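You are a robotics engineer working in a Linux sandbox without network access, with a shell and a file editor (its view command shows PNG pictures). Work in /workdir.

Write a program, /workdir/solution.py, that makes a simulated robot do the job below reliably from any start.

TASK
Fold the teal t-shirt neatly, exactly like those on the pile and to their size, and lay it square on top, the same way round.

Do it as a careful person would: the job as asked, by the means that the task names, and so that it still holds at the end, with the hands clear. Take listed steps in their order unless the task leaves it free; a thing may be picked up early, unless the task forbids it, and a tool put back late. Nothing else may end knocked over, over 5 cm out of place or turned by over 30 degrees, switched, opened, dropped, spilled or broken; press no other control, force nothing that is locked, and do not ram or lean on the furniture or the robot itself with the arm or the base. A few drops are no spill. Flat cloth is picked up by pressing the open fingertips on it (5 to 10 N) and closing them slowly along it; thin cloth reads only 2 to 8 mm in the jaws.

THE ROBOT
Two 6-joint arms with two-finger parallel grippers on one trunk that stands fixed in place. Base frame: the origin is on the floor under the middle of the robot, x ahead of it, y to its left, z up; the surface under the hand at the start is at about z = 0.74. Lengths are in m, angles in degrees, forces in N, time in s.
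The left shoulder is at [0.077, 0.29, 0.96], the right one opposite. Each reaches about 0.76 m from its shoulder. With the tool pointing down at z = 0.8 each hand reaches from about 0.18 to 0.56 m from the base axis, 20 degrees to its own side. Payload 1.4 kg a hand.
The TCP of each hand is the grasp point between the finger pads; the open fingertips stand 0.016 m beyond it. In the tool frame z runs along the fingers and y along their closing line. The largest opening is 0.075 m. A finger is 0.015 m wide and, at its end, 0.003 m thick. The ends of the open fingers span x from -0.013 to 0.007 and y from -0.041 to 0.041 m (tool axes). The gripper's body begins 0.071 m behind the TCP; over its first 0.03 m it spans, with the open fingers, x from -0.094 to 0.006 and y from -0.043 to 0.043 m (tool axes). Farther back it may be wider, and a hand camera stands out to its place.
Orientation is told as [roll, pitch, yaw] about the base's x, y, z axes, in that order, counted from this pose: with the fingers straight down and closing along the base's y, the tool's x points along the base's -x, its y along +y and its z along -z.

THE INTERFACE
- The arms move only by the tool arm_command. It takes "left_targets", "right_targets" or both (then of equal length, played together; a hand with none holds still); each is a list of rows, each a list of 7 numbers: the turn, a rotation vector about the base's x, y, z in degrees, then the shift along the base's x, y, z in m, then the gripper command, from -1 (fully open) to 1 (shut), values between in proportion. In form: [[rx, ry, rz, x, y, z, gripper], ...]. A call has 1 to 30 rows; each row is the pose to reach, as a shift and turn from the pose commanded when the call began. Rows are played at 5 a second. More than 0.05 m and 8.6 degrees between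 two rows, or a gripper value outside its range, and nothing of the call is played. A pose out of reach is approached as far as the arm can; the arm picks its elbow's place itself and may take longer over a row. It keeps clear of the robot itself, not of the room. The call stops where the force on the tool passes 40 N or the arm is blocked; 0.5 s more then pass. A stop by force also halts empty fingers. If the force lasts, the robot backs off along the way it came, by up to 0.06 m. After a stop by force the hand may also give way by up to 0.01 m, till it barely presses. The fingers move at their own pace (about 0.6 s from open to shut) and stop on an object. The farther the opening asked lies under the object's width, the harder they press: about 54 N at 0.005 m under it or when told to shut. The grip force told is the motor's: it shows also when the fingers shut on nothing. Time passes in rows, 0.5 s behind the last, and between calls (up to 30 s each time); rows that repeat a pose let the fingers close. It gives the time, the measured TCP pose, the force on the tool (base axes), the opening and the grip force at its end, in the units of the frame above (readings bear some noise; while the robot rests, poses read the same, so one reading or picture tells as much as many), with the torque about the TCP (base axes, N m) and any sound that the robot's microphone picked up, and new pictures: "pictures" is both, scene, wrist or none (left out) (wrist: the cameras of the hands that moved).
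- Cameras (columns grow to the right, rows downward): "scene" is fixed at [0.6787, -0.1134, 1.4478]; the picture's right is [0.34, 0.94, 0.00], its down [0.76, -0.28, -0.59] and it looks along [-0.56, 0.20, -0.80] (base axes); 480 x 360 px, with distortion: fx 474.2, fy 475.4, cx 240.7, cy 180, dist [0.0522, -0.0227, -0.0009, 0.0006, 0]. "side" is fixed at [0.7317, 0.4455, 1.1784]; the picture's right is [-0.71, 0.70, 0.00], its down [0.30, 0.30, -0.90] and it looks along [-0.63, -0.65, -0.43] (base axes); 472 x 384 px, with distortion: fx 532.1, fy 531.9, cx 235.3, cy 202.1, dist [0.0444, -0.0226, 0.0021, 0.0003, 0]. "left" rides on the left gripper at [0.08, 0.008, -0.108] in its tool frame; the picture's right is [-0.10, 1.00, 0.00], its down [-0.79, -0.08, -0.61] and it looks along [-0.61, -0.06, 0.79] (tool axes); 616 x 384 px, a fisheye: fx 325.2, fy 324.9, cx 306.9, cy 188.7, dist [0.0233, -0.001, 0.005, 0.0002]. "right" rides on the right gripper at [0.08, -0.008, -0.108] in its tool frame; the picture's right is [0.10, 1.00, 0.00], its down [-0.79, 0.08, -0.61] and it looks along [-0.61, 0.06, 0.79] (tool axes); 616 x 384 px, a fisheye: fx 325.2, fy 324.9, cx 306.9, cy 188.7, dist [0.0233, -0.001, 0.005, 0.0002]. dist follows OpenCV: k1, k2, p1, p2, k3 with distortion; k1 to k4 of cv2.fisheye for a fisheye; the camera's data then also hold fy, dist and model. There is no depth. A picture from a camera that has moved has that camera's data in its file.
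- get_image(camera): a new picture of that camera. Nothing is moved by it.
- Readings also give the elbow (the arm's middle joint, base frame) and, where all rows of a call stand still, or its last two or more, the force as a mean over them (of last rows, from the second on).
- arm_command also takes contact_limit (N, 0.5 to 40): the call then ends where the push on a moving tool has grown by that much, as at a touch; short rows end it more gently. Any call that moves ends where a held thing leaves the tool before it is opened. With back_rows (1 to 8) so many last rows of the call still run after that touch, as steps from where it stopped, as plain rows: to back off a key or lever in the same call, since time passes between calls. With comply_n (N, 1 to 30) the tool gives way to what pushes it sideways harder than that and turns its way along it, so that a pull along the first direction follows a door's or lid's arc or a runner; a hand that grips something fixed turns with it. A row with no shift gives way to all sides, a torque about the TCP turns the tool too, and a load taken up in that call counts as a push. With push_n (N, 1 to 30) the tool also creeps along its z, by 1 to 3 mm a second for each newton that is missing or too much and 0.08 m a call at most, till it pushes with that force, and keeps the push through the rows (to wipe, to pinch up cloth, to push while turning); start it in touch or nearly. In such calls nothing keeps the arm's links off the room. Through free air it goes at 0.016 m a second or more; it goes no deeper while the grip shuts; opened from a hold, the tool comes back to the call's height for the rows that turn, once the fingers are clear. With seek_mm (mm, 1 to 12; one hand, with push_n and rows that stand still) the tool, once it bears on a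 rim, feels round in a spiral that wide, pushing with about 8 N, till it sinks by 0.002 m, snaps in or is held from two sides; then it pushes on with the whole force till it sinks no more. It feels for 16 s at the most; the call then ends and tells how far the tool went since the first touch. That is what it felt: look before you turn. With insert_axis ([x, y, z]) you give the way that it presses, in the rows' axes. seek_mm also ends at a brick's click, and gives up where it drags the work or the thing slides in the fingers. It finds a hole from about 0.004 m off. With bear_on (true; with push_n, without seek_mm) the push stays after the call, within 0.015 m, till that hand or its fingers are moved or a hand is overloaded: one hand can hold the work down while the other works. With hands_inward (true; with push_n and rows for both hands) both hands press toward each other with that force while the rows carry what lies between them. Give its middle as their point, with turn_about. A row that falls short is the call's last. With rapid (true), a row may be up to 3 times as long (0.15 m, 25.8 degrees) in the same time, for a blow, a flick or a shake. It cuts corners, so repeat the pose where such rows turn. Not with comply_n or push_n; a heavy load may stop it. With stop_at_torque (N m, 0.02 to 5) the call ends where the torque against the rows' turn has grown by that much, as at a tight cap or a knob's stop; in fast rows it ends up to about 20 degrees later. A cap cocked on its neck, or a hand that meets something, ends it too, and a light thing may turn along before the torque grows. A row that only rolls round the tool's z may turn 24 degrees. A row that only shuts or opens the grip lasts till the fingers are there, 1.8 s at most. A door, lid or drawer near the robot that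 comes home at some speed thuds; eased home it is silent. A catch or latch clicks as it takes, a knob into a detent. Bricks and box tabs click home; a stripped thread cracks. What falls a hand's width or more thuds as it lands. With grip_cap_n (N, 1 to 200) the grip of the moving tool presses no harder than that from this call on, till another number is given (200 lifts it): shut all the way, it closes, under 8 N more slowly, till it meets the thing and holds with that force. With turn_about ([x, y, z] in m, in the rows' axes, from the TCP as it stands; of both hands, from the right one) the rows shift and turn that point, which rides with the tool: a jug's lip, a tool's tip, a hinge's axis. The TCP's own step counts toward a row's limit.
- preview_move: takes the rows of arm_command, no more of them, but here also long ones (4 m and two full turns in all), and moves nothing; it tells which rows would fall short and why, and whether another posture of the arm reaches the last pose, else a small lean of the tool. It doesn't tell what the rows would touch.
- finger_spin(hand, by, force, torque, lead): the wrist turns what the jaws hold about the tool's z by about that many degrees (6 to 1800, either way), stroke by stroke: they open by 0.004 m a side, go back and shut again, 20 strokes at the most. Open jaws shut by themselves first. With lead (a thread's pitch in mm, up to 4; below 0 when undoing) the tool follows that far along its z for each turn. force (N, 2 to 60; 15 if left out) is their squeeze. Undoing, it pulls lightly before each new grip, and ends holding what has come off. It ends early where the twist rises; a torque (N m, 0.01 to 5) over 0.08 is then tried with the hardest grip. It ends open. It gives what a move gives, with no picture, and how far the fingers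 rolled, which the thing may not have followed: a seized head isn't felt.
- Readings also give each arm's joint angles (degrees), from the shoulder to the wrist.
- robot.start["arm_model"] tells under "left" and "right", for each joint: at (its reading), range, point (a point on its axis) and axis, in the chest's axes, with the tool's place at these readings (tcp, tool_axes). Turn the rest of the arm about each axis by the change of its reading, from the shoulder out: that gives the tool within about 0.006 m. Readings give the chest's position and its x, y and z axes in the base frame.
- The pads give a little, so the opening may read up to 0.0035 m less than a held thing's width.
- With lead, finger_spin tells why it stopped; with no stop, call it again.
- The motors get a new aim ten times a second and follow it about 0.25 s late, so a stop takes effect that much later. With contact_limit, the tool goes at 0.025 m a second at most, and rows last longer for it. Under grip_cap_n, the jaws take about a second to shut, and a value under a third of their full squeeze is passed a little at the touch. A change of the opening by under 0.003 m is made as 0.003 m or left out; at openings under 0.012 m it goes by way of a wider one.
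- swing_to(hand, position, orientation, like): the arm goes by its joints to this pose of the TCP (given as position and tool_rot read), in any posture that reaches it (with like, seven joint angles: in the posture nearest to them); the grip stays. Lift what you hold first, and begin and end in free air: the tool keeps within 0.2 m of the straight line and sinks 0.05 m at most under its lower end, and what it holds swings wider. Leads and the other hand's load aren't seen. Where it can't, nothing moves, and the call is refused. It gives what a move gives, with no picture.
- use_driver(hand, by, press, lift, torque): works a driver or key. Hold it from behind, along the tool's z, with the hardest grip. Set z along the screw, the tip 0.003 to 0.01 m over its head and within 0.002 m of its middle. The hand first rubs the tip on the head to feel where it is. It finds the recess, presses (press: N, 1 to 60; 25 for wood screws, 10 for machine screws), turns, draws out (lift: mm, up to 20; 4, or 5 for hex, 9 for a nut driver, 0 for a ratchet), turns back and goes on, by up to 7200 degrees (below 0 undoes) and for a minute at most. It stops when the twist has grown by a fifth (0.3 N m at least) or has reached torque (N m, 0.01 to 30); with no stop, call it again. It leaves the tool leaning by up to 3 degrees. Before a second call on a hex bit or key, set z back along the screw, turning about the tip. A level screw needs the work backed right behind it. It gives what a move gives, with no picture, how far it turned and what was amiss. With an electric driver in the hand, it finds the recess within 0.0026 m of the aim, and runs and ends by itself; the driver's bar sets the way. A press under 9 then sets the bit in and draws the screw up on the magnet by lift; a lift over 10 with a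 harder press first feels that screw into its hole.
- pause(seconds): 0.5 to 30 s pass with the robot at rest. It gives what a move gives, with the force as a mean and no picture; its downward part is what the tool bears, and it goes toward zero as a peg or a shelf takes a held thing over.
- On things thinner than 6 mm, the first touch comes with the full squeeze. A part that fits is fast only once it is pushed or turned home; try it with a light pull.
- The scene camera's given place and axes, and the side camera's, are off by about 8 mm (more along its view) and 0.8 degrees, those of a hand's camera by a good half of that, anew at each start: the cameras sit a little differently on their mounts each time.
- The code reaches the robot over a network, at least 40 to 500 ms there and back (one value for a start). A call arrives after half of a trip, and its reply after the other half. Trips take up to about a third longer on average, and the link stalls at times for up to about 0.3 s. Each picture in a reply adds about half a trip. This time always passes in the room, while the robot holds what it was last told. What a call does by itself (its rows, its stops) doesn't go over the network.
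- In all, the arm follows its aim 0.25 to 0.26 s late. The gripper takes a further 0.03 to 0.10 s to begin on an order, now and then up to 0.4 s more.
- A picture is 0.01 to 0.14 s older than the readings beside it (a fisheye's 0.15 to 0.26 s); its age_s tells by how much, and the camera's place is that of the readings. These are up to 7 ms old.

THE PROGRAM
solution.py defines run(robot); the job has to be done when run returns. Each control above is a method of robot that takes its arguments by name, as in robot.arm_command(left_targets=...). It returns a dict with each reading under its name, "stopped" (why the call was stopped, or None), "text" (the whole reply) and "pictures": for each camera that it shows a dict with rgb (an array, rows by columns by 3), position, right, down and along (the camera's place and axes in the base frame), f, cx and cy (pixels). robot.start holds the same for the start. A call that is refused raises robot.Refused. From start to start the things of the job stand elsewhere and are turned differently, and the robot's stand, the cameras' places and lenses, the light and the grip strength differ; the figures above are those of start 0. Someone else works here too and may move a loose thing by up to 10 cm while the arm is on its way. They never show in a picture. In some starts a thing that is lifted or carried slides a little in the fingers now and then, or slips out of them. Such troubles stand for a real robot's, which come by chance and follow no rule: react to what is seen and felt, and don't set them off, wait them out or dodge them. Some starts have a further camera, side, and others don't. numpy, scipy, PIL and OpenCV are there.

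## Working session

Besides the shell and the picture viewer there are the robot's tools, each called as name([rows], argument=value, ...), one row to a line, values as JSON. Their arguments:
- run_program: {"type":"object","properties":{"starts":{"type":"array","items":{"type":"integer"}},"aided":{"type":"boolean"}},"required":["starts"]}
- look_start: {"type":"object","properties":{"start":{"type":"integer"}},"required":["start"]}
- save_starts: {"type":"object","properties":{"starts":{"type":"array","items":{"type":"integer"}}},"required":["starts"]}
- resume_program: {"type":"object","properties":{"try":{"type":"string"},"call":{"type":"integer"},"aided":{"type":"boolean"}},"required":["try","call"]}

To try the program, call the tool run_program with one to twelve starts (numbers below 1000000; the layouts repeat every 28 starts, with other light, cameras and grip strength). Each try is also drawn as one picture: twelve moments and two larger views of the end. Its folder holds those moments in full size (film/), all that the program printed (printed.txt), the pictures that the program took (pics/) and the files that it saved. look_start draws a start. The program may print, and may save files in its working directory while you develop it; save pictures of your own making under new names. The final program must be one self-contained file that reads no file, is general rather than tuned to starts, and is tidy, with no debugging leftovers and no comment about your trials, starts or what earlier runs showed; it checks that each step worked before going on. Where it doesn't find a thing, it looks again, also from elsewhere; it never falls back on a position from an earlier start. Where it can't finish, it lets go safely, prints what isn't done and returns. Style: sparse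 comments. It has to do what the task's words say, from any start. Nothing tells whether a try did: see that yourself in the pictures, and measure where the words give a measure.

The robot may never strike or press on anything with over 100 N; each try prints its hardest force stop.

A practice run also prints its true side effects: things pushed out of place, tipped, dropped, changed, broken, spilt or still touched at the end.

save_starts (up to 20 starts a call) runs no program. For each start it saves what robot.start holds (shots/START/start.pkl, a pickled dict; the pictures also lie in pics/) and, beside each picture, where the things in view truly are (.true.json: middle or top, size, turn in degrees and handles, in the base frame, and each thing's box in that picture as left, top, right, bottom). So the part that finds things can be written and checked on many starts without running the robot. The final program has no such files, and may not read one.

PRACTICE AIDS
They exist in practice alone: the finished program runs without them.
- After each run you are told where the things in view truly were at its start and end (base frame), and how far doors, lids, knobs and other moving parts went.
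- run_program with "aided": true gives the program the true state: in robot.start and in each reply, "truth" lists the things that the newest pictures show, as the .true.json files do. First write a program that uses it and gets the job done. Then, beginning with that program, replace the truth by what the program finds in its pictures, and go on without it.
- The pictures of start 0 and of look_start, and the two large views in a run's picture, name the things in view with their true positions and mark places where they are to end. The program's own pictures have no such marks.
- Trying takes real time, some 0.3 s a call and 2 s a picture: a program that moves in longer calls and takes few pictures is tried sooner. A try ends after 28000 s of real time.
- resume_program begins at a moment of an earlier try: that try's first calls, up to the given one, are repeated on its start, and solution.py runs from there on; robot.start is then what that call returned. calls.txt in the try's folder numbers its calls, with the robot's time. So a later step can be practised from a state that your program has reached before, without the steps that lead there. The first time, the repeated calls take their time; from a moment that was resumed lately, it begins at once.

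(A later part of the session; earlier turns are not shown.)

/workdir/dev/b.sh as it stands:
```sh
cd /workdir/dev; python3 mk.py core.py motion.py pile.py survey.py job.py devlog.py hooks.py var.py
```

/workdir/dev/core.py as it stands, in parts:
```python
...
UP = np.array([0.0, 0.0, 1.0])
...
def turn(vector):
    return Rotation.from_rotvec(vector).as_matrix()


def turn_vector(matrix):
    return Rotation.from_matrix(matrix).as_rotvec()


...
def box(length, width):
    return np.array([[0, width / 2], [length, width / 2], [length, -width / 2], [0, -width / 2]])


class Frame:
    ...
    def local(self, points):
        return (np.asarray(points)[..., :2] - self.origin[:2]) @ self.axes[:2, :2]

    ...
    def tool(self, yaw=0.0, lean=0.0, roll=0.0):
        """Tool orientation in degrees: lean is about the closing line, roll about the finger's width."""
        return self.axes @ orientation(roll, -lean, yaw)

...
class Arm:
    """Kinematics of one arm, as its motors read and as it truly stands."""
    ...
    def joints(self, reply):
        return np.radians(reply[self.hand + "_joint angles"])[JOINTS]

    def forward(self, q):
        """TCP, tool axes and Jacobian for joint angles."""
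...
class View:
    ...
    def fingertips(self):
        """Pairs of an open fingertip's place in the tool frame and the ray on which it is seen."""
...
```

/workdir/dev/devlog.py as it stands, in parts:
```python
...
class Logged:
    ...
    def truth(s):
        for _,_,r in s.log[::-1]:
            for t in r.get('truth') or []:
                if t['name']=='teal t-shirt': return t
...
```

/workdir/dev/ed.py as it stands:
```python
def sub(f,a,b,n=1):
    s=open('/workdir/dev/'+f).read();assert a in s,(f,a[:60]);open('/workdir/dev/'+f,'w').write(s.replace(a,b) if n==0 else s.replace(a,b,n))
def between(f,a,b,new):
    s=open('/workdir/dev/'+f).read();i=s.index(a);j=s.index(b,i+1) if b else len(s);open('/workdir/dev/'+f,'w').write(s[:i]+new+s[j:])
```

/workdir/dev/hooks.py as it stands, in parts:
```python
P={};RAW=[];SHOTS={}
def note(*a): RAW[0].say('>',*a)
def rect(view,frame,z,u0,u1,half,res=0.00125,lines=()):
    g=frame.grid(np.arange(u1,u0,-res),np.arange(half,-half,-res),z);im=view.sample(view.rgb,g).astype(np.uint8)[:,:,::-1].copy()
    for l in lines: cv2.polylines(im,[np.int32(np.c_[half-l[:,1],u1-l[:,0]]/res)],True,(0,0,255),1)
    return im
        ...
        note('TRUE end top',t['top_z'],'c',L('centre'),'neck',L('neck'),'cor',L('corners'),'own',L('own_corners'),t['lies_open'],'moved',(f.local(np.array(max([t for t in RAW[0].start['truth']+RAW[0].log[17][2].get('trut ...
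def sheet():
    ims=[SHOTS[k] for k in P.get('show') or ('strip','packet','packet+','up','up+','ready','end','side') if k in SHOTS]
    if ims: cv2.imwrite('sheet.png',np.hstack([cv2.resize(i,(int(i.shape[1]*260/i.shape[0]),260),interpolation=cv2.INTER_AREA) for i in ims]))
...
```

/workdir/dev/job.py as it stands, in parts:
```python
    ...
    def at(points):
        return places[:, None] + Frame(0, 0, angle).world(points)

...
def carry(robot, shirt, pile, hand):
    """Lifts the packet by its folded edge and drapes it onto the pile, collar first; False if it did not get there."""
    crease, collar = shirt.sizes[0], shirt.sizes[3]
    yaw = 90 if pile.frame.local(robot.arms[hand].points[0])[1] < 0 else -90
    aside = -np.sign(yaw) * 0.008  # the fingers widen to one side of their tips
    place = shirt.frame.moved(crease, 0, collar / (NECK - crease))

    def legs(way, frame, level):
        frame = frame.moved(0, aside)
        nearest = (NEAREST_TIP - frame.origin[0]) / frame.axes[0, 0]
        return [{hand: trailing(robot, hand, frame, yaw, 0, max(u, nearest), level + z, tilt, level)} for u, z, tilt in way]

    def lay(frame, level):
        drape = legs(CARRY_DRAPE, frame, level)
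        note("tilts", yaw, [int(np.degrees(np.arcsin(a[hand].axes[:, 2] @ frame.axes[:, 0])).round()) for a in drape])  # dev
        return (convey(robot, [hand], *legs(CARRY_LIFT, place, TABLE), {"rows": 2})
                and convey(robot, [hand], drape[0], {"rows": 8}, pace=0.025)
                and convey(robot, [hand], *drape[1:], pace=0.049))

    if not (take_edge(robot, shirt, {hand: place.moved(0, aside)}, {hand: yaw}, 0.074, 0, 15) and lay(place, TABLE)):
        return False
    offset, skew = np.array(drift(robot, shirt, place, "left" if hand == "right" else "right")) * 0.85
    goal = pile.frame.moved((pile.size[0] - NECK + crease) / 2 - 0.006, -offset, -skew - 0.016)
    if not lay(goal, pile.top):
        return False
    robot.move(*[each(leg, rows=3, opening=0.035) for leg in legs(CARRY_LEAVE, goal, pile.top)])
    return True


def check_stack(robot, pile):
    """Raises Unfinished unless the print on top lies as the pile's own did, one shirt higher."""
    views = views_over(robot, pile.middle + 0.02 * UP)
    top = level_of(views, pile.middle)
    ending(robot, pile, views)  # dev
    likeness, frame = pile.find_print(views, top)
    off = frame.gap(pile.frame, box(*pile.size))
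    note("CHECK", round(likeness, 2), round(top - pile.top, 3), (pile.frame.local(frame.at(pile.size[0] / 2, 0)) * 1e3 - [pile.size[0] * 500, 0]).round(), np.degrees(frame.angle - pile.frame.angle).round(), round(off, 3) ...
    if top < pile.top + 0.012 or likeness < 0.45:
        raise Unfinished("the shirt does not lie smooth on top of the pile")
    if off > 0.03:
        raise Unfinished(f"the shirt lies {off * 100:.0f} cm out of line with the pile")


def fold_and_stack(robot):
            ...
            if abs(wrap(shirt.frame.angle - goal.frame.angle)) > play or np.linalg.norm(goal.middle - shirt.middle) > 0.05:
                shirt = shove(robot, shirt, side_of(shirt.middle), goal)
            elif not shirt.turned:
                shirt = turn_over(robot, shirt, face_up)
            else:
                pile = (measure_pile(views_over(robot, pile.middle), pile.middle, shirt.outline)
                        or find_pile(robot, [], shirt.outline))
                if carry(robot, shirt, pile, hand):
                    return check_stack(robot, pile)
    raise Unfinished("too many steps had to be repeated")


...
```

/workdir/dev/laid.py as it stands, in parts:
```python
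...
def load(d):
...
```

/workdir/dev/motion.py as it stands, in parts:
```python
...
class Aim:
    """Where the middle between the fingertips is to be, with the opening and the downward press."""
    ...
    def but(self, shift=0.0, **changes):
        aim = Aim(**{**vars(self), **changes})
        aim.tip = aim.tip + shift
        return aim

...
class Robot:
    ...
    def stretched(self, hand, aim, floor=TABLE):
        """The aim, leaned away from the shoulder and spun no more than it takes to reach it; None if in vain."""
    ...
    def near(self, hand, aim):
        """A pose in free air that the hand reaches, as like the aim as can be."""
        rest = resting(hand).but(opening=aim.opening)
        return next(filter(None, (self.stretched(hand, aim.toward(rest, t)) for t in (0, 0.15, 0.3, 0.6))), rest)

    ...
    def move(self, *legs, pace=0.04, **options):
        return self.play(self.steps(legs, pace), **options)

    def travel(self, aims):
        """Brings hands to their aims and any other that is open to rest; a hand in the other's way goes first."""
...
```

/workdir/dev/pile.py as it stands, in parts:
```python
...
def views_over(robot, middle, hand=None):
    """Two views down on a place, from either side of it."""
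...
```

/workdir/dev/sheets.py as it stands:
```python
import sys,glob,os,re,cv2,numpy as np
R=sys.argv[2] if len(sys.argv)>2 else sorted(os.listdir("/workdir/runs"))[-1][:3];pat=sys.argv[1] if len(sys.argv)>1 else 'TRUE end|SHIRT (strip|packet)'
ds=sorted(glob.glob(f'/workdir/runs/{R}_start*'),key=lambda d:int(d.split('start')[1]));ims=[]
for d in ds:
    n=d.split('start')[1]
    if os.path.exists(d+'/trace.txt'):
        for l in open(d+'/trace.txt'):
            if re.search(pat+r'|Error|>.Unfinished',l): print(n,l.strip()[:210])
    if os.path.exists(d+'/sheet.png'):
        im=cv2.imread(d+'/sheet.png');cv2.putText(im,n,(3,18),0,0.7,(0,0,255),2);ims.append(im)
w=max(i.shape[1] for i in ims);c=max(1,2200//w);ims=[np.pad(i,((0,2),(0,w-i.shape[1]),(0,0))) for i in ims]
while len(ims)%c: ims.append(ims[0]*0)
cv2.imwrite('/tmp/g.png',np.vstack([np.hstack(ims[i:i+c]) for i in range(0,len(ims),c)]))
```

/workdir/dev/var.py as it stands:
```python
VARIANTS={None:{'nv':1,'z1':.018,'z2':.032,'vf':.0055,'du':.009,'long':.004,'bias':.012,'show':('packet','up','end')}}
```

```bash
cd /workdir/dev && cat > /tmp/e.py <<'E'
from ed import *
f='job.py'
sub(f,'''crease) / 2 - 0.006, -offset, -skew - 0.016)''','''crease) / 2 - 0.003, -offset - 0.003, -skew - 0.016)''')
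sub(f,'''def check_stack(''','''def pat(robot, pile, hand):
    """Presses the shirt flat on the pile with the open fingertips."""
    for u, v in P.get("pats"):  # dev
        aim = robot.stretched(hand, Aim(pile.frame.at(u, v, pile.top + 0.01), pile.frame.tool(0, 0)))
        if aim:
            above = robot.near(hand, aim.but(0.055 * UP))
            robot.move({hand: above}, {hand: aim.but(0.025 * UP)}, {hand: aim.but(press=4), "rows": 4}, {"rows": 2},
                       {hand: aim.but(0.01 * UP), "rows": 3}, {hand: above})
    state(robot, pile, "pat")  # dev


def check_stack(''')
sub(f,'''                    return check_stack(robot, pile)''','''                    state(robot, pile, "laid")  # dev
                    pat(robot, pile, hand)
                    return check_stack(robot, pile)''')
sub('hooks.py','def sheet():','''def state(robot,pile,name):
    v=views_over(robot,pile.middle+0.02*UP);t=RAW[0].truth();L=lambda k:(pile.frame.local(np.array(t[k]))*1e3).round().astype(int).tolist()
    SHOTS[name]=rect(v[1],pile.frame,pile.top+0.02,-0.05,0.26,0.14,0.001,[box(*pile.size)]);c=np.array(L('corners'));o=np.argsort(c[:,0])
    note('STATE',name,'top',round(t['top_z']*1e3-802),'mid z',round(t['centre'][2]*1e3-802),L('centre'),L('neck'),'w',[int(abs(c[k[0],1]-c[k[1],1])) for k in(o[:2],o[2:])],'len',int(c[o[2:],0].mean()-c[o[:2],0].mean()),t['lies_open'])
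    robot.travel({'right':robot.near('right',Aim(pile.frame.at(.1,0,pile.top+.1),pile.frame.tool(0,0)))})
def sheet():''')
open('var.py','w').write("VARIANTS={None:{'nv':1,'pats':[(u,v) for u in(.16,.095,.03) for v in(.028,-.028)],'show':('up','laid','pat')}}\n")
E
PYTHONPATH=. python3 /tmp/e.py; ./b.sh
```

```text
46 keys
```

run_program(starts=[3,8,11,19,13,25,18,15,0,9,22,2], aided=true)

```text
start 3: the program ran to its end; ended at 318 s after 117 calls; force stops 0; side effects: none; picture: runs/047_start3/film.png
truly, at the start (base frame, m): teal t-shirt middle [0.432, 0.071, 0.742], its own corners (two of the hem, then the upper outer ends) [[0.187, -0.075, 0.742], [0.215, 0.257, 0.742], [0.568, 0.313, 0.743], [0.525, -0.19, 0.743]], the middle of its top edge [0.634, 0.054, 0.742], 100% lying open; folded teal t-shirt middle [0.345, -0.4, 0.792], turned -115.0 degrees; folded teal t-shirt middle [0.351, -0.403, 0.771], turned -114.0 degrees; folded teal t-shirt middle [0.348, -0.394, 0.75], turned -117.0 degrees
truly, at the end (base frame, m): teal t-shirt middle [0.334, -0.396, 0.816], its own corners (two of the hem, then the upper outer ends) [[0.439, -0.421, 0.813], [0.408, -0.448, 0.808], [0.393, -0.392, 0.816], [0.344, -0.469, 0.807]], the middle of its top edge [0.437, -0.44, 0.807], 25% lying open; folded teal t-shirt middle [0.345, -0.4, 0.792], turned -115.0 degrees; folded teal t-shirt middle [0.351, -0.403, 0.771], turned -114.0 degrees; folded teal t-shirt middle [0.348, -0.394, 0.75], turned -117.0 degrees

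start 8: the program ran to its end; ended at 330 s after 118 calls; force stops 0; side effects: none; picture: runs/047_start8/film.png
truly, at the start (base frame, m): teal t-shirt middle [0.537, 0.097, 0.742], its own corners (two of the hem, then the upper outer ends) [[0.326, -0.095, 0.742], [0.288, 0.236, 0.742], [0.623, 0.36, 0.743], [0.68, -0.141, 0.743]], the middle of its top edge [0.739, 0.12, 0.742], 100% lying open; folded teal t-shirt middle [0.505, -0.303, 0.792], turned -98.0 degrees; folded teal t-shirt middle [0.515, -0.312, 0.771], turned -97.0 degrees; folded teal t-shirt middle [0.509, -0.308, 0.75], turned -100.0 degrees
truly, at the end (base frame, m): teal t-shirt middle [0.497, -0.3, 0.816], its own corners (two of the hem, then the upper outer ends) [[0.604, -0.293, 0.812], [0.584, -0.342, 0.806], [0.545, -0.276, 0.822], [0.514, -0.348, 0.818]], the middle of its top edge [0.604, -0.306, 0.804], 26% lying open; folded teal t-shirt middle [0.505, -0.303, 0.792], turned -98.0 degrees; folded teal t-shirt middle [0.515, -0.312, 0.771], turned -97.0 degrees; folded teal t-shirt middle [0.509, -0.308, 0.75], turned -100.0 degrees

start 11: the program ran to its end; ended at 318 s after 117 calls; force stops 0; side effects: none; picture: runs/047_start11/film.png
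truly, at the start (base frame, m): teal t-shirt middle [0.457, 0.138, 0.742], its own corners (two of the hem, then the upper outer ends) [[0.275, -0.081, 0.742], [0.191, 0.241, 0.742], [0.504, 0.412, 0.743], [0.632, -0.077, 0.743]], the middle of its top edge [0.653, 0.19, 0.742], 100% lying open; folded teal t-shirt middle [0.4, -0.312, 0.792], turned -107.0 degrees; folded teal t-shirt middle [0.408, -0.32, 0.771], turned -106.0 degrees; folded teal t-shirt middle [0.404, -0.312, 0.75], turned -108.0 degrees
truly, at the end (base frame, m): teal t-shirt middle [0.402, -0.309, 0.814], its own corners (two of the hem, then the upper outer ends) [[0.509, -0.312, 0.81], [0.49, -0.368, 0.813], [0.463, -0.285, 0.82], [0.447, -0.354, 0.813]], the middle of its top edge [0.497, -0.36, 0.813], 28% lying open; folded teal t-shirt middle [0.399, -0.312, 0.792], turned -107.0 degrees; folded teal t-shirt middle [0.408, -0.32, 0.771], turned -106.0 degrees; folded teal t-shirt middle [0.403, -0.311, 0.75], turned -108.0 degrees
<run_path>.Unfinished: the shirt lies 3 cm out of line with the pile

start 19: the program ran to its end; ended at 368 s after 117 calls; force stops 0; side effects: none; picture: runs/047_start19/film.png
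truly, at the start (base frame, m): teal t-shirt middle [0.486, -0.007, 0.742], its own corners (two of the hem, then the upper outer ends) [[0.239, -0.149, 0.742], [0.273, 0.182, 0.742], [0.626, 0.233, 0.743], [0.575, -0.27, 0.743]], the middle of its top edge [0.688, -0.027, 0.742], 100% lying open; folded teal t-shirt middle [0.295, -0.397, 0.792], turned -90.0 degrees; folded teal t-shirt middle [0.308, -0.398, 0.771], turned -89.0 degrees; folded teal t-shirt middle [0.3, -0.395, 0.75], turned -91.0 degrees
truly, at the end (base frame, m): teal t-shirt middle [0.277, -0.393, 0.814], its own corners (two of the hem, then the upper outer ends) [[0.378, -0.378, 0.813], [0.379, -0.384, 0.814], [0.306, -0.366, 0.82], [0.322, -0.457, 0.809]], the middle of its top edge [0.386, -0.391, 0.818], 25% lying open; folded teal t-shirt middle [0.295, -0.397, 0.792], turned -90.0 degrees; folded teal t-shirt middle [0.308, -0.398, 0.771], turned -89.0 degrees; folded teal t-shirt middle [0.3, -0.395, 0.75], turned -91.0 degrees

start 13: the program ran to its end; ended at 339 s after 123 calls; force stops 0; side effects: none; picture: runs/047_start13/film.png
truly, at the start (base frame, m): teal t-shirt middle [0.474, 0.005, 0.742], its own corners (two of the hem, then the upper outer ends) [[0.231, -0.144, 0.742], [0.255, 0.188, 0.742], [0.607, 0.249, 0.743], [0.57, -0.255, 0.743]], the middle of its top edge [0.676, -0.009, 0.742], 100% lying open; folded teal t-shirt middle [0.479, -0.452, 0.792], turned -64.0 degrees; folded teal t-shirt middle [0.489, -0.453, 0.771], turned -63.0 degrees; folded teal t-shirt middle [0.481, -0.451, 0.75], turned -65.0 degrees
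truly, at the end (base frame, m): teal t-shirt middle [0.476, -0.457, 0.815], its own corners (two of the hem, then the upper outer ends) [[0.554, -0.393, 0.808], [0.57, -0.403, 0.812], [0.484, -0.392, 0.816], [0.534, -0.491, 0.811]], the middle of its top edge [0.567, -0.421, 0.821], 25% lying open; folded teal t-shirt middle [0.479, -0.452, 0.792], turned -64.0 degrees; folded teal t-shirt middle [0.489, -0.453, 0.771], turned -63.0 degrees; folded teal t-shirt middle [0.481, -0.451, 0.75], turned -65.0 degrees

start 25: the program ran to its end; ended at 344 s after 117 calls; force stops 0; side effects: none; picture: runs/047_start25/film.png
truly, at the start (base frame, m): teal t-shirt middle [0.423, -0.094, 0.742], its own corners (two of the hem, then the upper outer ends) [[0.223, -0.298, 0.742], [0.167, 0.031, 0.742], [0.493, 0.174, 0.743], [0.579, -0.323, 0.743]], the middle of its top edge [0.623, -0.06, 0.742], 100% lying open; folded teal t-shirt middle [0.469, -0.533, 0.792], turned -109.0 degrees; folded teal t-shirt middle [0.477, -0.54, 0.771], turned -107.0 degrees; folded teal t-shirt middle [0.472, -0.531, 0.75], turned -110.0 degrees
truly, at the end (base frame, m): teal t-shirt middle [0.463, -0.533, 0.815], its own corners (two of the hem, then the upper outer ends) [[0.544, -0.54, 0.809], [0.551, -0.616, 0.811], [0.507, -0.522, 0.819], [0.485, -0.607, 0.816]], the middle of its top edge [0.569, -0.563, 0.808], 26% lying open; folded teal t-shirt middle [0.469, -0.533, 0.792], turned -109.0 degrees; folded teal t-shirt middle [0.477, -0.54, 0.771], turned -108.0 degrees; folded teal t-shirt middle [0.472, -0.531, 0.75], turned -110.0 degrees

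start 18: the program ran to its end; ended at 339 s after 110 calls; force stops 0; side effects: none; picture: runs/047_start18/film.png
truly, at the start (base frame, m): teal t-shirt middle [0.487, 0.001, 0.742], its own corners (two of the hem, then the upper outer ends) [[0.307, -0.22, 0.742], [0.22, 0.101, 0.742], [0.532, 0.275, 0.743], [0.664, -0.212, 0.743]], the middle of its top edge [0.683, 0.055, 0.742], 100% lying open; folded teal t-shirt middle [0.435, -0.43, 0.792], turned -65.0 degrees; folded teal t-shirt middle [0.445, -0.432, 0.771], turned -64.0 degrees; folded teal t-shirt middle [0.437, -0.429, 0.75], turned -67.0 degrees
truly, at the end (base frame, m): teal t-shirt middle [0.426, -0.428, 0.815], its own corners (two of the hem, then the upper outer ends) [[0.498, -0.369, 0.82], [0.521, -0.4, 0.81], [0.452, -0.363, 0.82], [0.49, -0.436, 0.813]], the middle of its top edge [0.524, -0.382, 0.804], 27% lying open; folded teal t-shirt middle [0.435, -0.43, 0.792], turned -65.0 degrees; folded teal t-shirt middle [0.445, -0.432, 0.771], turned -64.0 degrees; folded teal t-shirt middle [0.437, -0.429, 0.75], turned -67.0 degrees

start 15: the program ran to its end; ended at 320 s after 110 calls; force stops 0; side effects: none; picture: runs/047_start15/film.png
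truly, at the start (base frame, m): teal t-shirt middle [0.476, 0.078, 0.742], its own corners (two of the hem, then the upper outer ends) [[0.213, -0.033, 0.742], [0.288, 0.292, 0.742], [0.645, 0.298, 0.743], [0.531, -0.194, 0.743]], the middle of its top edge [0.674, 0.032, 0.742], 100% lying open; folded teal t-shirt middle [0.399, -0.346, 0.792], turned -87.0 degrees; folded teal t-shirt middle [0.412, -0.344, 0.771], turned -86.0 degrees; folded teal t-shirt middle [0.406, -0.341, 0.75], turned -88.0 degrees
truly, at the end (base frame, m): teal t-shirt middle [0.398, -0.339, 0.813], its own corners (two of the hem, then the upper outer ends) [[0.492, -0.314, 0.819], [0.516, -0.33, 0.819], [0.435, -0.291, 0.821], [0.461, -0.38, 0.812]], the middle of its top edge [0.503, -0.348, 0.822], 28% lying open; folded teal t-shirt middle [0.399, -0.346, 0.792], turned -87.0 degrees; folded teal t-shirt middle [0.412, -0.344, 0.771], turned -86.0 degrees; folded teal t-shirt middle [0.406, -0.341, 0.75], turned -88.0 degrees

start 0: the program ran to its end; ended at 338 s after 117 calls; force stops 0; side effects: none; picture: runs/047_start0/film.png
truly, at the start (base frame, m): teal t-shirt middle [0.448, 0.027, 0.742], its own corners (two of the hem, then the upper outer ends) [[0.228, -0.154, 0.742], [0.206, 0.178, 0.742], [0.545, 0.287, 0.743], [0.58, -0.217, 0.743]], the middle of its top edge [0.65, 0.041, 0.742], 100% lying open; folded teal t-shirt middle [0.368, -0.428, 0.792], turned -64.0 degrees; folded teal t-shirt middle [0.378, -0.43, 0.771], turned -63.0 degrees; folded teal t-shirt middle [0.37, -0.428, 0.75], turned -66.0 degrees
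truly, at the end (base frame, m): teal t-shirt middle [0.36, -0.432, 0.816], its own corners (two of the hem, then the upper outer ends) [[0.423, -0.388, 0.808], [0.461, -0.403, 0.806], [0.395, -0.391, 0.823], [0.422, -0.454, 0.815]], the middle of its top edge [0.458, -0.387, 0.809], 26% lying open; folded teal t-shirt middle [0.368, -0.428, 0.792], turned -64.0 degrees; folded teal t-shirt middle [0.378, -0.43, 0.771], turned -63.0 degrees; folded teal t-shirt middle [0.37, -0.428, 0.75], turned -66.0 degrees

start 9: the program ran to its end; ended at 362 s after 117 calls; force stops 0; side effects: none; picture: runs/047_start9/film.png
truly, at the start (base frame, m): teal t-shirt middle [0.464, 0.131, 0.742], its own corners (two of the hem, then the upper outer ends) [[0.25, -0.057, 0.742], [0.218, 0.275, 0.742], [0.554, 0.394, 0.743], [0.603, -0.109, 0.743]], the middle of its top edge [0.666, 0.151, 0.742], 100% lying open; folded teal t-shirt middle [0.523, -0.334, 0.792], turned -98.0 degrees; folded teal t-shirt middle [0.533, -0.343, 0.771], turned -97.0 degrees; folded teal t-shirt middle [0.527, -0.338, 0.75], turned -100.0 degrees
truly, at the end (base frame, m): teal t-shirt middle [0.512, -0.333, 0.815], its own corners (two of the hem, then the upper outer ends) [[0.626, -0.323, 0.81], [0.611, -0.334, 0.814], [0.564, -0.31, 0.817], [0.547, -0.402, 0.815]], the middle of its top edge [0.616, -0.364, 0.812], 24% lying open; folded teal t-shirt middle [0.523, -0.334, 0.792], turned -98.0 degrees; folded teal t-shirt middle [0.533, -0.343, 0.771], turned -97.0 degrees; folded teal t-shirt middle [0.527, -0.338, 0.75], turned -100.0 degrees

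start 22: the program ran to its end; ended at 319 s after 117 calls; force stops 0; side effects: none; picture: runs/047_start22/film.png
truly, at the start (base frame, m): teal t-shirt middle [0.519, 0.052, 0.742], its own corners (two of the hem, then the upper outer ends) [[0.304, -0.134, 0.742], [0.274, 0.197, 0.742], [0.609, 0.313, 0.743], [0.656, -0.189, 0.743]], the middle of its top edge [0.721, 0.071, 0.742], 100% lying open; folded teal t-shirt middle [0.488, -0.308, 0.792], turned -85.0 degrees; folded teal t-shirt middle [0.5, -0.304, 0.771], turned -84.0 degrees; folded teal t-shirt middle [0.494, -0.301, 0.75], turned -87.0 degrees
truly, at the end (base frame, m): teal t-shirt middle [0.476, -0.309, 0.815], its own corners (two of the hem, then the upper outer ends) [[0.565, -0.306, 0.819], [0.593, -0.317, 0.817], [0.515, -0.297, 0.818], [0.515, -0.372, 0.808]], the middle of its top edge [0.582, -0.315, 0.814], 26% lying open; folded teal t-shirt middle [0.488, -0.308, 0.792], turned -85.0 degrees; folded teal t-shirt middle [0.5, -0.304, 0.771], turned -84.0 degrees; folded teal t-shirt middle [0.494, -0.301, 0.75], turned -87.0 degrees

start 2: the program ran to its end; ended at 355 s after 117 calls; force stops 0; side effects: none; picture: runs/047_start2/film.png
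truly, at the start (base frame, m): teal t-shirt middle [0.555, 0.153, 0.742], its own corners (two of the hem, then the upper outer ends) [[0.351, -0.046, 0.742], [0.301, 0.283, 0.742], [0.631, 0.419, 0.743], [0.706, -0.08, 0.743]], the middle of its top edge [0.756, 0.183, 0.742], 100% lying open; folded teal t-shirt middle [0.562, -0.273, 0.792], turned -106.0 degrees; folded teal t-shirt middle [0.571, -0.281, 0.771], turned -105.0 degrees; folded teal t-shirt middle [0.566, -0.273, 0.75], turned -107.0 degrees
truly, at the end (base frame, m): teal t-shirt middle [0.561, -0.273, 0.815], its own corners (two of the hem, then the upper outer ends) [[0.672, -0.301, 0.818], [0.656, -0.294, 0.812], [0.601, -0.276, 0.821], [0.568, -0.34, 0.809]], the middle of its top edge [0.666, -0.292, 0.822], 25% lying open; folded teal t-shirt middle [0.557, -0.271, 0.792], turned -106.0 degrees; folded teal t-shirt middle [0.57, -0.281, 0.771], turned -105.0 degrees; folded teal t-shirt middle [0.566, -0.273, 0.75], turned -107.0 degrees
```

```bash
cd /workdir/dev && python3 score.py; python3 sheets.py STATE | cut -c1-120
```

```text
   0 neck  99  -3 hd   0 pr   0 wid 155 192 over  -4   6 fold -118 hem  -4 th 36 dr -1. 0.6 off 0.008  
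   2 neck 111  10 hd  -2 pr   2 wid 153 168 over -14  -6 fold  -96 hem   8 th 33 dr -7. 0.2 off 0.008 [-5.  1.] 
   3 neck 100   3 hd  -1 pr   0 wid 159 171 over -16  -2 fold -102 hem  -6 th 36 dr 3. -7.9 off 0.007  
   8 neck  98  11 hd   3 pr   4 wid 161 177 over  -2 -10 fold -109 hem  -1 th 36 dr -9. -0.6 off 0.013  
   9 neck  96 -17 hd  -3 pr  -2 wid 150 176 over -14   2 fold -112 hem   4 th 36 dr -3. 0.9 off 0.022  
  11 neck 108 -17 hd  -2 pr  -6 wid 171 204 over   6   8 fold  -97 hem  -3 th 35 dr -7. -2.8 off 0.03 [-1. -0.] Unfinished: the shirt lies 3 cm out of line with the pile
  13 neck  93 -11 hd   1 pr  -2 wid 143 182 over -10   4 fold -105 hem  10 th 33 dr -4. 3.9 off 0.014  ! right hand out
  15 neck 104  -7 hd   2 pr  -2 wid 155 205 over  14   2 fold -108 hem  14 th 29 dr -11. 1.5 off 0.011  
  18 neck 101   6 hd   1 pr   2 wid 154 192 over   8  -4 fold -112 hem -10 th 33 dr -10. 2.2 off 0.013  
  19 neck  91   6 hd   3 pr   2 wid 156 176 over   0 -14 fold -117 hem  -7 th 33 dr -6. -0.1 off 0.012  
  22 neck  93 -15 hd  -2 pr  -4 wid 159 194 over  -4   8 fold -111 hem  11 th 32 dr 4. -0.8 off 0.022  
  25 neck 104   4 hd   2 pr   0 wid 162 180 over  -4  -6 fold -110 hem   1 th 34 dr -2. 0.8 off 0.008  
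mean neck  99.8 -2.5 hd  0.1 pr -0.5 wid 156 184 over  -3   0 fold -108 hem   1 th 33
sd   neck   5.9 10.1 hd  2.0 pr  2.7 wid   6  11 over   9   6 fold    6 hem   7 th  2
0 > STATE laid top 42 mid z 17 [106, -4] [215, -7] w [154, 190] len 194 0.26
0 > STATE pat top 36 mid z 14 [106, -2] [214, -5] w [155, 192] len 195 0.26
2 > STATE laid top 36 mid z 14 [99, 1] [205, 11] w [143, 167] len 200 0.25
2 > STATE pat top 33 mid z 13 [99, 1] [206, 10] w [153, 168] len 198 0.25
3 > STATE laid top 41 mid z 18 [95, 4] [205, 7] w [160, 168] len 194 0.24
3 > STATE pat top 36 mid z 14 [95, 4] [207, 7] w [159, 171] len 196 0.25
8 > STATE laid top 47 mid z 18 [105, 9] [214, 11] w [156, 167] len 199 0.24
8 > STATE pat top 36 mid z 14 [106, 9] [213, 17] w [161, 178] len 196 0.26
9 > STATE laid top 41 mid z 16 [106, 5] [213, -12] w [149, 172] len 198 0.24
9 > STATE pat top 36 mid z 13 [105, 6] [212, -11] w [150, 175] len 200 0.24
11 > STATE laid top 40 mid z 15 [122, 15] [229, -2] w [168, 205] len 189 0.28
11 > STATE pat top 35 mid z 12 [121, 14] [228, -3] w [171, 204] len 189 0.28
11 <run_path>.Unfinished: the shirt lies 3 cm out of line with the pile
13 > STATE laid top 38 mid z 15 [111, -7] [208, -16] w [145, 183] len 190 0.25
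13 > STATE pat top 33 mid z 13 [110, -6] [207, -15] w [143, 181] len 193 0.25
15 > STATE laid top 33 mid z 13 [114, 10] [218, -5] w [153, 205] len 188 0.27
15 > STATE pat top 29 mid z 11 [113, 10] [217, -5] w [155, 205] len 190 0.28
18 > STATE laid top 35 mid z 14 [97, 3] [207, 3] w [151, 193] len 200 0.26
18 > STATE pat top 33 mid z 13 [95, 4] [204, 3] w [154, 192] len 201 0.27
19 > STATE laid top 36 mid z 14 [96, 3] [204, 3] w [157, 175] len 193 0.25
19 > STATE pat top 33 mid z 12 [95, 4] [204, 4] w [156, 176] len 196 0.25
22 > STATE laid top 37 mid z 15 [92, 0] [196, -16] w [159, 193] len 187 0.26
22 > STATE pat top 32 mid z 13 [92, 0] [197, -17] w [159, 194] len 187 0.26
25 > STATE laid top 43 mid z 16 [103, -3] [211, 0] w [155, 174] len 201 0.26
25 > STATE pat top 34 mid z 13 [102, -4] [212, 0] w [164, 179] len 197 0.26
```

View /tmp/g.png

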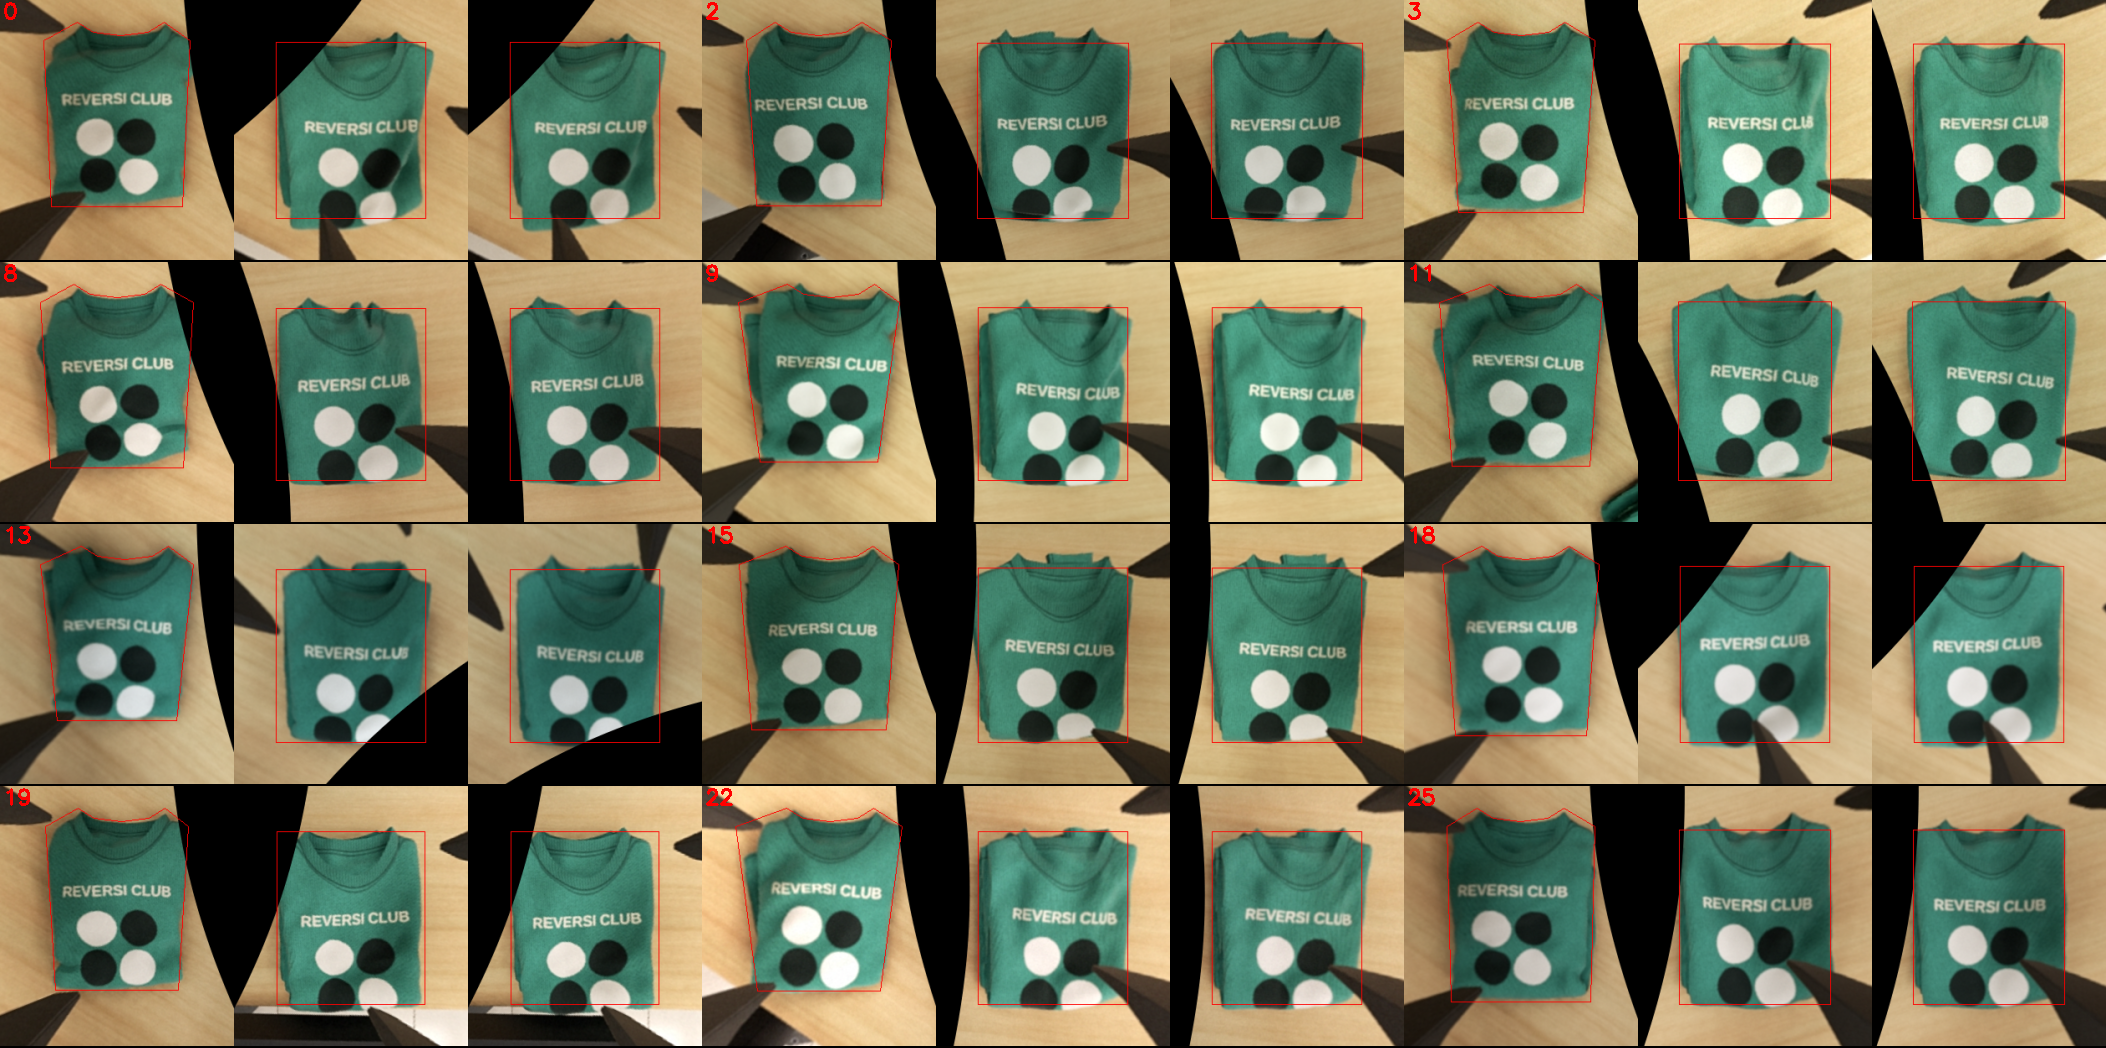

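```bash
cd /workdir/dev && grep -B3 -A3 "hand out" ../runs/047_start13/trace.txt | cut -c1-200; cat > skew.py <<'E'
import glob,re,sys,numpy as np
A=[]
for R in sys.argv[1:]:
    for d in sorted(glob.glob(f'/workdir/runs/{R}_start*'),key=lambda d:int(d.split('start')[1])):
        T=open(d+'/trace.txt').read();row={}
        for k,v in re.findall(r'TRUE (strip|packet|up) \S+ (\[\[.*\]\])',T):
            p=np.array(eval(v));x=(p[:2,1].mean()-p[4,1])*(-1 if k=='up' else 1);row.setdefault(k,x);row[k+'2']=x
        m=re.search(r'TRUE end top .* neck (\[.*?\]) cor .* own (\[\[.*?\]\])',T)
        if not m: continue
        r=[row.get(k,np.nan) for k in('strip','packet','packet2','up')]+[-(np.array(eval(m[2]))[:2,1].mean()-eval(m[1])[1])];A.append(r)
        if len(sys.argv)<3: print(d.split('start')[1],np.round(r))
A=np.array(A);print(np.nanmean(A,0).round(1),np.nanstd(A,0).round(1));D=np.diff(A);print(np.nanmean(D,0).round(1),np.nanstd(D,0).round(1))
E
python3 skew.py 047; python3 skew.py 041 045 047
```

```text
#101 arm_command t=292.8 wall 4  | r n19 [0.48, -0.482, 1.044] F[-2, 1, -2] w74.7 g0
#102 arm_command t=293.9 wall 2  | r n2 [0.48, -0.481, 1.044] F[-1, 0, -2] w74.7 g0
#103 arm_command t=295.2 wall 1  | r n24 [0.472, -0.479, 1.037] F[-7, 1, -6] w74.7 g0
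      ! right hand out of reach, approached as far as the arm can: row 2 (row 2: joint 4 at its end (1 is at the shoulder); short by 0.002 m and 4.0 degrees)
#104 arm_command t=296.3 wall 2  | r n2 [0.472, -0.479, 1.037] F[-2, 0, -3] w74.7 g0
> STATE laid top 38 mid z 15 [111, -7] [208, -16] w [145, 183] len 190 0.25
#105 arm_command t=298.1 wall 1  | r n5 [0.454, -0.458, 0.928] F[-7, 2, -2] w74.7 g0
--
#110 arm_command t=316.0 wall 13  | r n15 [0.377, -0.467, 0.881] F[0, 0, -2] w74.7 g0
#111 arm_command t=319.5 wall 10  | r n14 [0.403, -0.516, 0.881] F[-1, 0, -1] w74.7 g0
#112 arm_command t=321.4 wall 1  | r n6 [0.462, -0.482, 1.019] F[-2, 0, -3] w74.7 g0
      ! right hand out of reach, approached as far as the arm can: row 6 (row 6: joint 4 at its end (1 is at the shoulder); short by 0.011 m and 2.0 degrees)
#113 arm_command t=322.5 wall 1  | r n2 [0.462, -0.482, 1.019] F[-1, 0, -3] w74.7 g0
#114 arm_command t=324.2 wall 1  | r n24 [0.443, -0.475, 1.021] F[5, -1, 1] w74.7 g0
      ! right hand out of reach, approached as far as the arm can: row 4 (row 4: joint 4 at its end (1 is at the shoulder); short by 0.002 m and 4.0 degrees)
#115 arm_command t=325.3 wall 1  | r n2 [0.443, -0.475, 1.021] F[4, 0, 0] w74.7 g0
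> STATE pat top 33 mid z 13 [110, -6] [207, -15] w [143, 181] len 193 0.25
#116 arm_command t=326.6 wall 1  | r n3 [0.455, -0.457, 0.929] F[-7, 3, -2] w74.7 g0
#117 arm_command t=328.6 wall 1  | r n6 [0.467, -0.476, 1.027] F[2, 0, 0] w74.7 g0
      ! right hand out of reach, approached as far as the arm can: row 6 (row 6: joint 4 at its end (1 is at the shoulder); short by 0.011 m and 3.0 degrees)
#118 arm_command t=329.6 wall 1  | r n2 [0.467, -0.476, 1.027] F[3, -1, 0] w74.7 g0
#119 arm_command t=331.4 wall 1  | r n24 [0.446, -0.47, 1.022] F[7, -1, 2] w74.7 g0
      ! right hand out of reach, approached as far as the arm can: row 4 (row 4: joint 4 at its end (1 is at the shoulder); short by 0.002 m and 4.0 degrees)
#120 arm_command t=332.5 wall 1  | r n2 [0.446, -0.47, 1.022] F[3, -1, 0] w74.7 g0
#121 arm_command t=334.6 wall 1  | r n6 [0.316, -0.51, 1.068] F[2, -2, 0] w74.7 g0
      ! right hand out of reach, approached as far as the arm can: row 6 (row 6: joint 4 at its end (1 is at the shoulder); short by 0.024 m and 7.0 degrees)
#122 arm_command t=338.4 wall 2  | l n15 [0.5, -0.159, 0.892] F[-7, 5, 0] w75.1 g0
#123 get_image t=None wall 1 
      ! taken
0 [ -7.  -2. -17. -10.  -0.]
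2 [ 8. 12.  6.  6.  6.]
3 [18. 22. 20.  4.  1.]
8 [ 8. 12. -4. -4. 13.]
9 [  2.  18.  -3. -28. -36.]
11 [-39. -26. -28. -22. -20.]
13 [  0. -18. -18. -14. -23.]
15 [ 30.  26.  18.  -0. -26.]
18 [12. 16.  1.  2. -4.]
19 [ 23.  25.  21.  10. -10.]
22 [28. 33. 22.  2. -4.]
25 [-1. -0.  2.  6. 21.]
[ 6.7  9.7  1.7 -4.1 -6.7] [17.7 17.4 16.  11.6 16. ]
[ 3.  -8.  -5.8 -2.6] [ 7.9  6.9 11.1 12. ]
[ 6.9  6.6  0.6 -3.2 -4.2] [13.5 14.2 14.1 11.3 16.1]
[-0.3 -6.  -3.8 -1. ] [ 7.9  5.5 11.3 14. ]
```

```bash
cd /workdir/dev && cat > acc.py <<'E'
import pickle,sys
exec(open('/workdir/dev/core.py').read())
np.set_printoptions(suppress=True,linewidth=200,precision=1)
L=pickle.load(open('/workdir/runs/%s/log.pkl'%sys.argv[1],'rb'));h=sys.argv[2];st=L[0][2];arm=Arm(st,h)
p,R=arm.forward(arm.joints(st))[:2]
for i,(n,kw,r) in enumerate(L):
    if h+'_targets' in kw:
        t=np.array(kw[h+'_targets'][-1]);p=p+t[3:6];R=turn(np.radians(t[:3]))@R
        q=arm.joints(r);m,M=arm.forward(q)[:2]
        if int(sys.argv[3])<=i<=int(sys.argv[4]): print(i,(m-p)*1e3,np.degrees(turn_vector(M@R.T)),np.degrees(q),'pic' if r.get('pictures') else '','OUT' if 'out of reach' in r['text'] else '')
print(np.degrees(arm.range).tolist())
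E
python3 acc.py 047_start13 right 70 121
```

```text
70 [-0.5  0.2 -0.7] [-0.4 -0.1  0.6] [38.1 30.3 67.3 78.8 84.3 86.5] pic 
71 [-0.2  0.6  4. ] [-0.2 -0.3 -0.2] [ 27.3  53.5  58.9  66.7  58.2 -76. ]  
72 [-0.   0.7  3.1] [-0.2 -0.3 -0.2] [ 27.3  53.6  58.9  66.6  58.2 -76. ]  
73 [-0.   0.7  3.1] [-0.2 -0.3 -0.2] [ 27.3  53.6  58.9  66.6  58.2 -76. ] pic 
74 [12.   8.8 13.7] [ 2.6 -2.   0. ] [ 27.6  52.1  79.8  45.5  57.3 -75.9]  
75 [2.4 4.5 1.2] [ 0.8 -0.3  0.1] [ 23.8  27.2 124.1  13.8  56.6 -96.5]  
76 [-3.4 -0.3 -4.3] [0.1 0.7 0.3] [ 22.8  10.8 124.9  31.4  56.6 -98. ]  
78 [4.7 3.6 1.5] [ 1.5 -1.  -0. ] [ 46.4  41.1  49.4  84.   99.6 -79.9]  
79 [4.7 3.6 2.3] [ 1.6 -1.1 -0. ] [ 46.4  41.   49.4  84.   99.6 -79.9] pic 
80 [8.  6.2 4.8] [ 1.6 -2.6  0.6] [34.  40.6 49.7 82.8 84.1 86.9]  
81 [8.  6.2 4.8] [ 1.6 -2.6  0.6] [34.  40.6 49.7 82.8 84.1 86.9] pic 
82 [16.4 -1.8 -2.7] [-0.4 -3.   0.2] [-13.8  37.   50.6  82.7 100.1 -80.1]  
83 [16.4 -1.8 -2.7] [-0.4 -3.   0.2] [-13.8  37.   50.6  82.7 100.1 -80.1] pic 
84 [ 1.5  0.4 -3.7] [-0.   0.7  0.4] [-28.4  28.8  63.4  79.   82.6  84.9]  
85 [ 1.5  0.4 -3.7] [-0.   0.7  0.4] [-28.4  28.8  63.4  79.   82.6  84.9] pic 
86 [ 0.9 -0.1 -1.4] [-0.2  0.5 -0.2] [ 35.8  12.3 125.5  22.4  91.8  94. ]  
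87 [-0.3  0.6 -1.5] [-0.1  0.4  0.1] [ 36.   12.2 125.7  22.2  91.8  93.9] pic 
88 [ 1.5  2.9 10.1] [ 1.1 -0.4  0.3] [ 35.8  30.4 121.6   9.5  91.8  93.4]  
89 [ -1.1  -2.3 -15.2] [-1.5  1.5 -0. ] [ 35.9 -16.3 137.2  -9.1  92.4  93.3]  
90 [-2.3 -3.9 -3.2] [-0.6  0.4 -0. ] [35.6 27.9 93.9 -6.5 92.1 93.3]  
91 [2.4 3.1 1.4] [ 0.3 -0.3 -0.2] [ 36.4  20.5 150.2 -31.4  92.5  94.4]  
97 [ -1.2  -2.4 -13.3] [-1.3  1.4 -0.1] [ 35.9 -16.5 137.1  -9.   92.4  93.4]  
98 [-1.1  0.6 -1.2] [-0.6  0.2 -0.3] [-22.6  32.5  70.4  21.4  54.   66.5]  
99 [ 4.7 -0.  -1.8] [ 0.3 -0.6  0.4] [-46.   28.3 110.9  21.7  58.2  28.6]  
100 [-2.3  1.  -6.3] [0.8 0.1 0.1] [-47.   18.4  96.7  51.6  67.4  25.5]  
101 [16.7 -4.5  4. ] [-0.7 -5.2 -0.4] [-14.2  34.   48.9  82.9 100.4 -79.3]  
102 [16.7 -4.5  4. ] [-0.7 -5.2 -0.4] [-14.2  34.   48.9  82.9 100.4 -79.3] pic 
103 [  9.1 -34.3   9. ] [-42.1  17.2 161.9] [-14.8  34.   49.5  82.9  99.1 -70.1]  OUT
104 [  9.1 -34.3   9. ] [-42.1  17.2 161.9] [-14.8  34.   49.5  82.9  99.1 -70.1] pic 
105 [-10.1 -30.3  14.7] [-26.3  -4.7 165.9] [-17.9  42.5  58.   78.   89.9 -42.2]  
106 [-10.5 -31.    4.3] [-25.8  -6.4 165.6] [-10.5  52.3  51.1  75.9  89.4 -34.6]  
107 [-11.  -30.1   0.5] [-40.8  -0.6 162.6] [-15.4  56.4  43.5  74.1  89.7 -39.4]  
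108 [-12.  -28.7   2. ] [-24.2  -5.6 166. ] [-15.6  38.7  75.5  65.9  89.7 -39.8]  
109 [-11.5 -29.4  -1.4] [-23.2  -5.3 165.9] [-20.9  50.   56.6  73.9  89.7 -44.9]  
110 [-12.9 -29.9   2.2] [-23.5  -4.8 166. ] [-22.6  28.5  91.7  60.   89.9 -46.7]  
111 [-10.4 -28.8   2. ] [-22.8  -4.3 166.3] [-27.3  38.7  75.4  66.2  90.1 -51.6]  
112 [  5.5 -40.1  -8.2] [-25.2  16.8 162. ] [-14.9  33.8  54.3  83.3 100.6 -77.5]  OUT
113 [  5.6 -39.9  -8.3] [-25.2  16.7 162. ] [-14.9  33.8  54.3  83.3 100.5 -77.5] pic 
114 [-31.1 -67.3 -19.5] [  7.9  -7.5 -41.8] [-16.8  32.5  54.3  83.5  97.5 -55. ]  OUT
115 [-31.4 -67.3 -20. ] [  7.9  -7.4 -41.8] [-16.8  32.5  54.4  83.5  97.5 -55. ] pic 
116 [-49.8 -61.9 -12.4] [  6.1   0.3 -42.4] [-17.3  42.5  57.8  78.2  91.  -41.8]  
117 [-28.7 -67.  -28.5] [  8.1 -10.3 -46.1] [-13.9  33.7  52.7  83.2 100.8 -75.4]  OUT
118 [-28.7 -67.  -28.5] [  8.1 -10.3 -46.1] [-13.9  33.7  52.7  83.2 100.8 -75.4] pic 
119 [-62.1 -88.1 -38.9] [-25.4   7.4 100.1] [-16.2  32.5  53.9  83.4  96.9 -53.5]  OUT
120 [-62.8 -88.7 -38.9] [-25.2   7.5 100.1] [-16.3  32.5  53.9  83.5  96.9 -53.5] pic 
121 [-48.3 -90.6 -44. ] [-31.5  17.3 104.2] [-33.6  12.8  69.5  85.5  92.3 -37.4]  OUT
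[[-145.9946477170421, 170.9946477170421], [-85.99464771704211, 115.99464771704213], [38.0, 172.9946477170421], [-85.99464771704211, 85.99464771704211], [4.005352282957881, 175.9946477170421], [-115.99464771704213, 115.99464771704213]]
```

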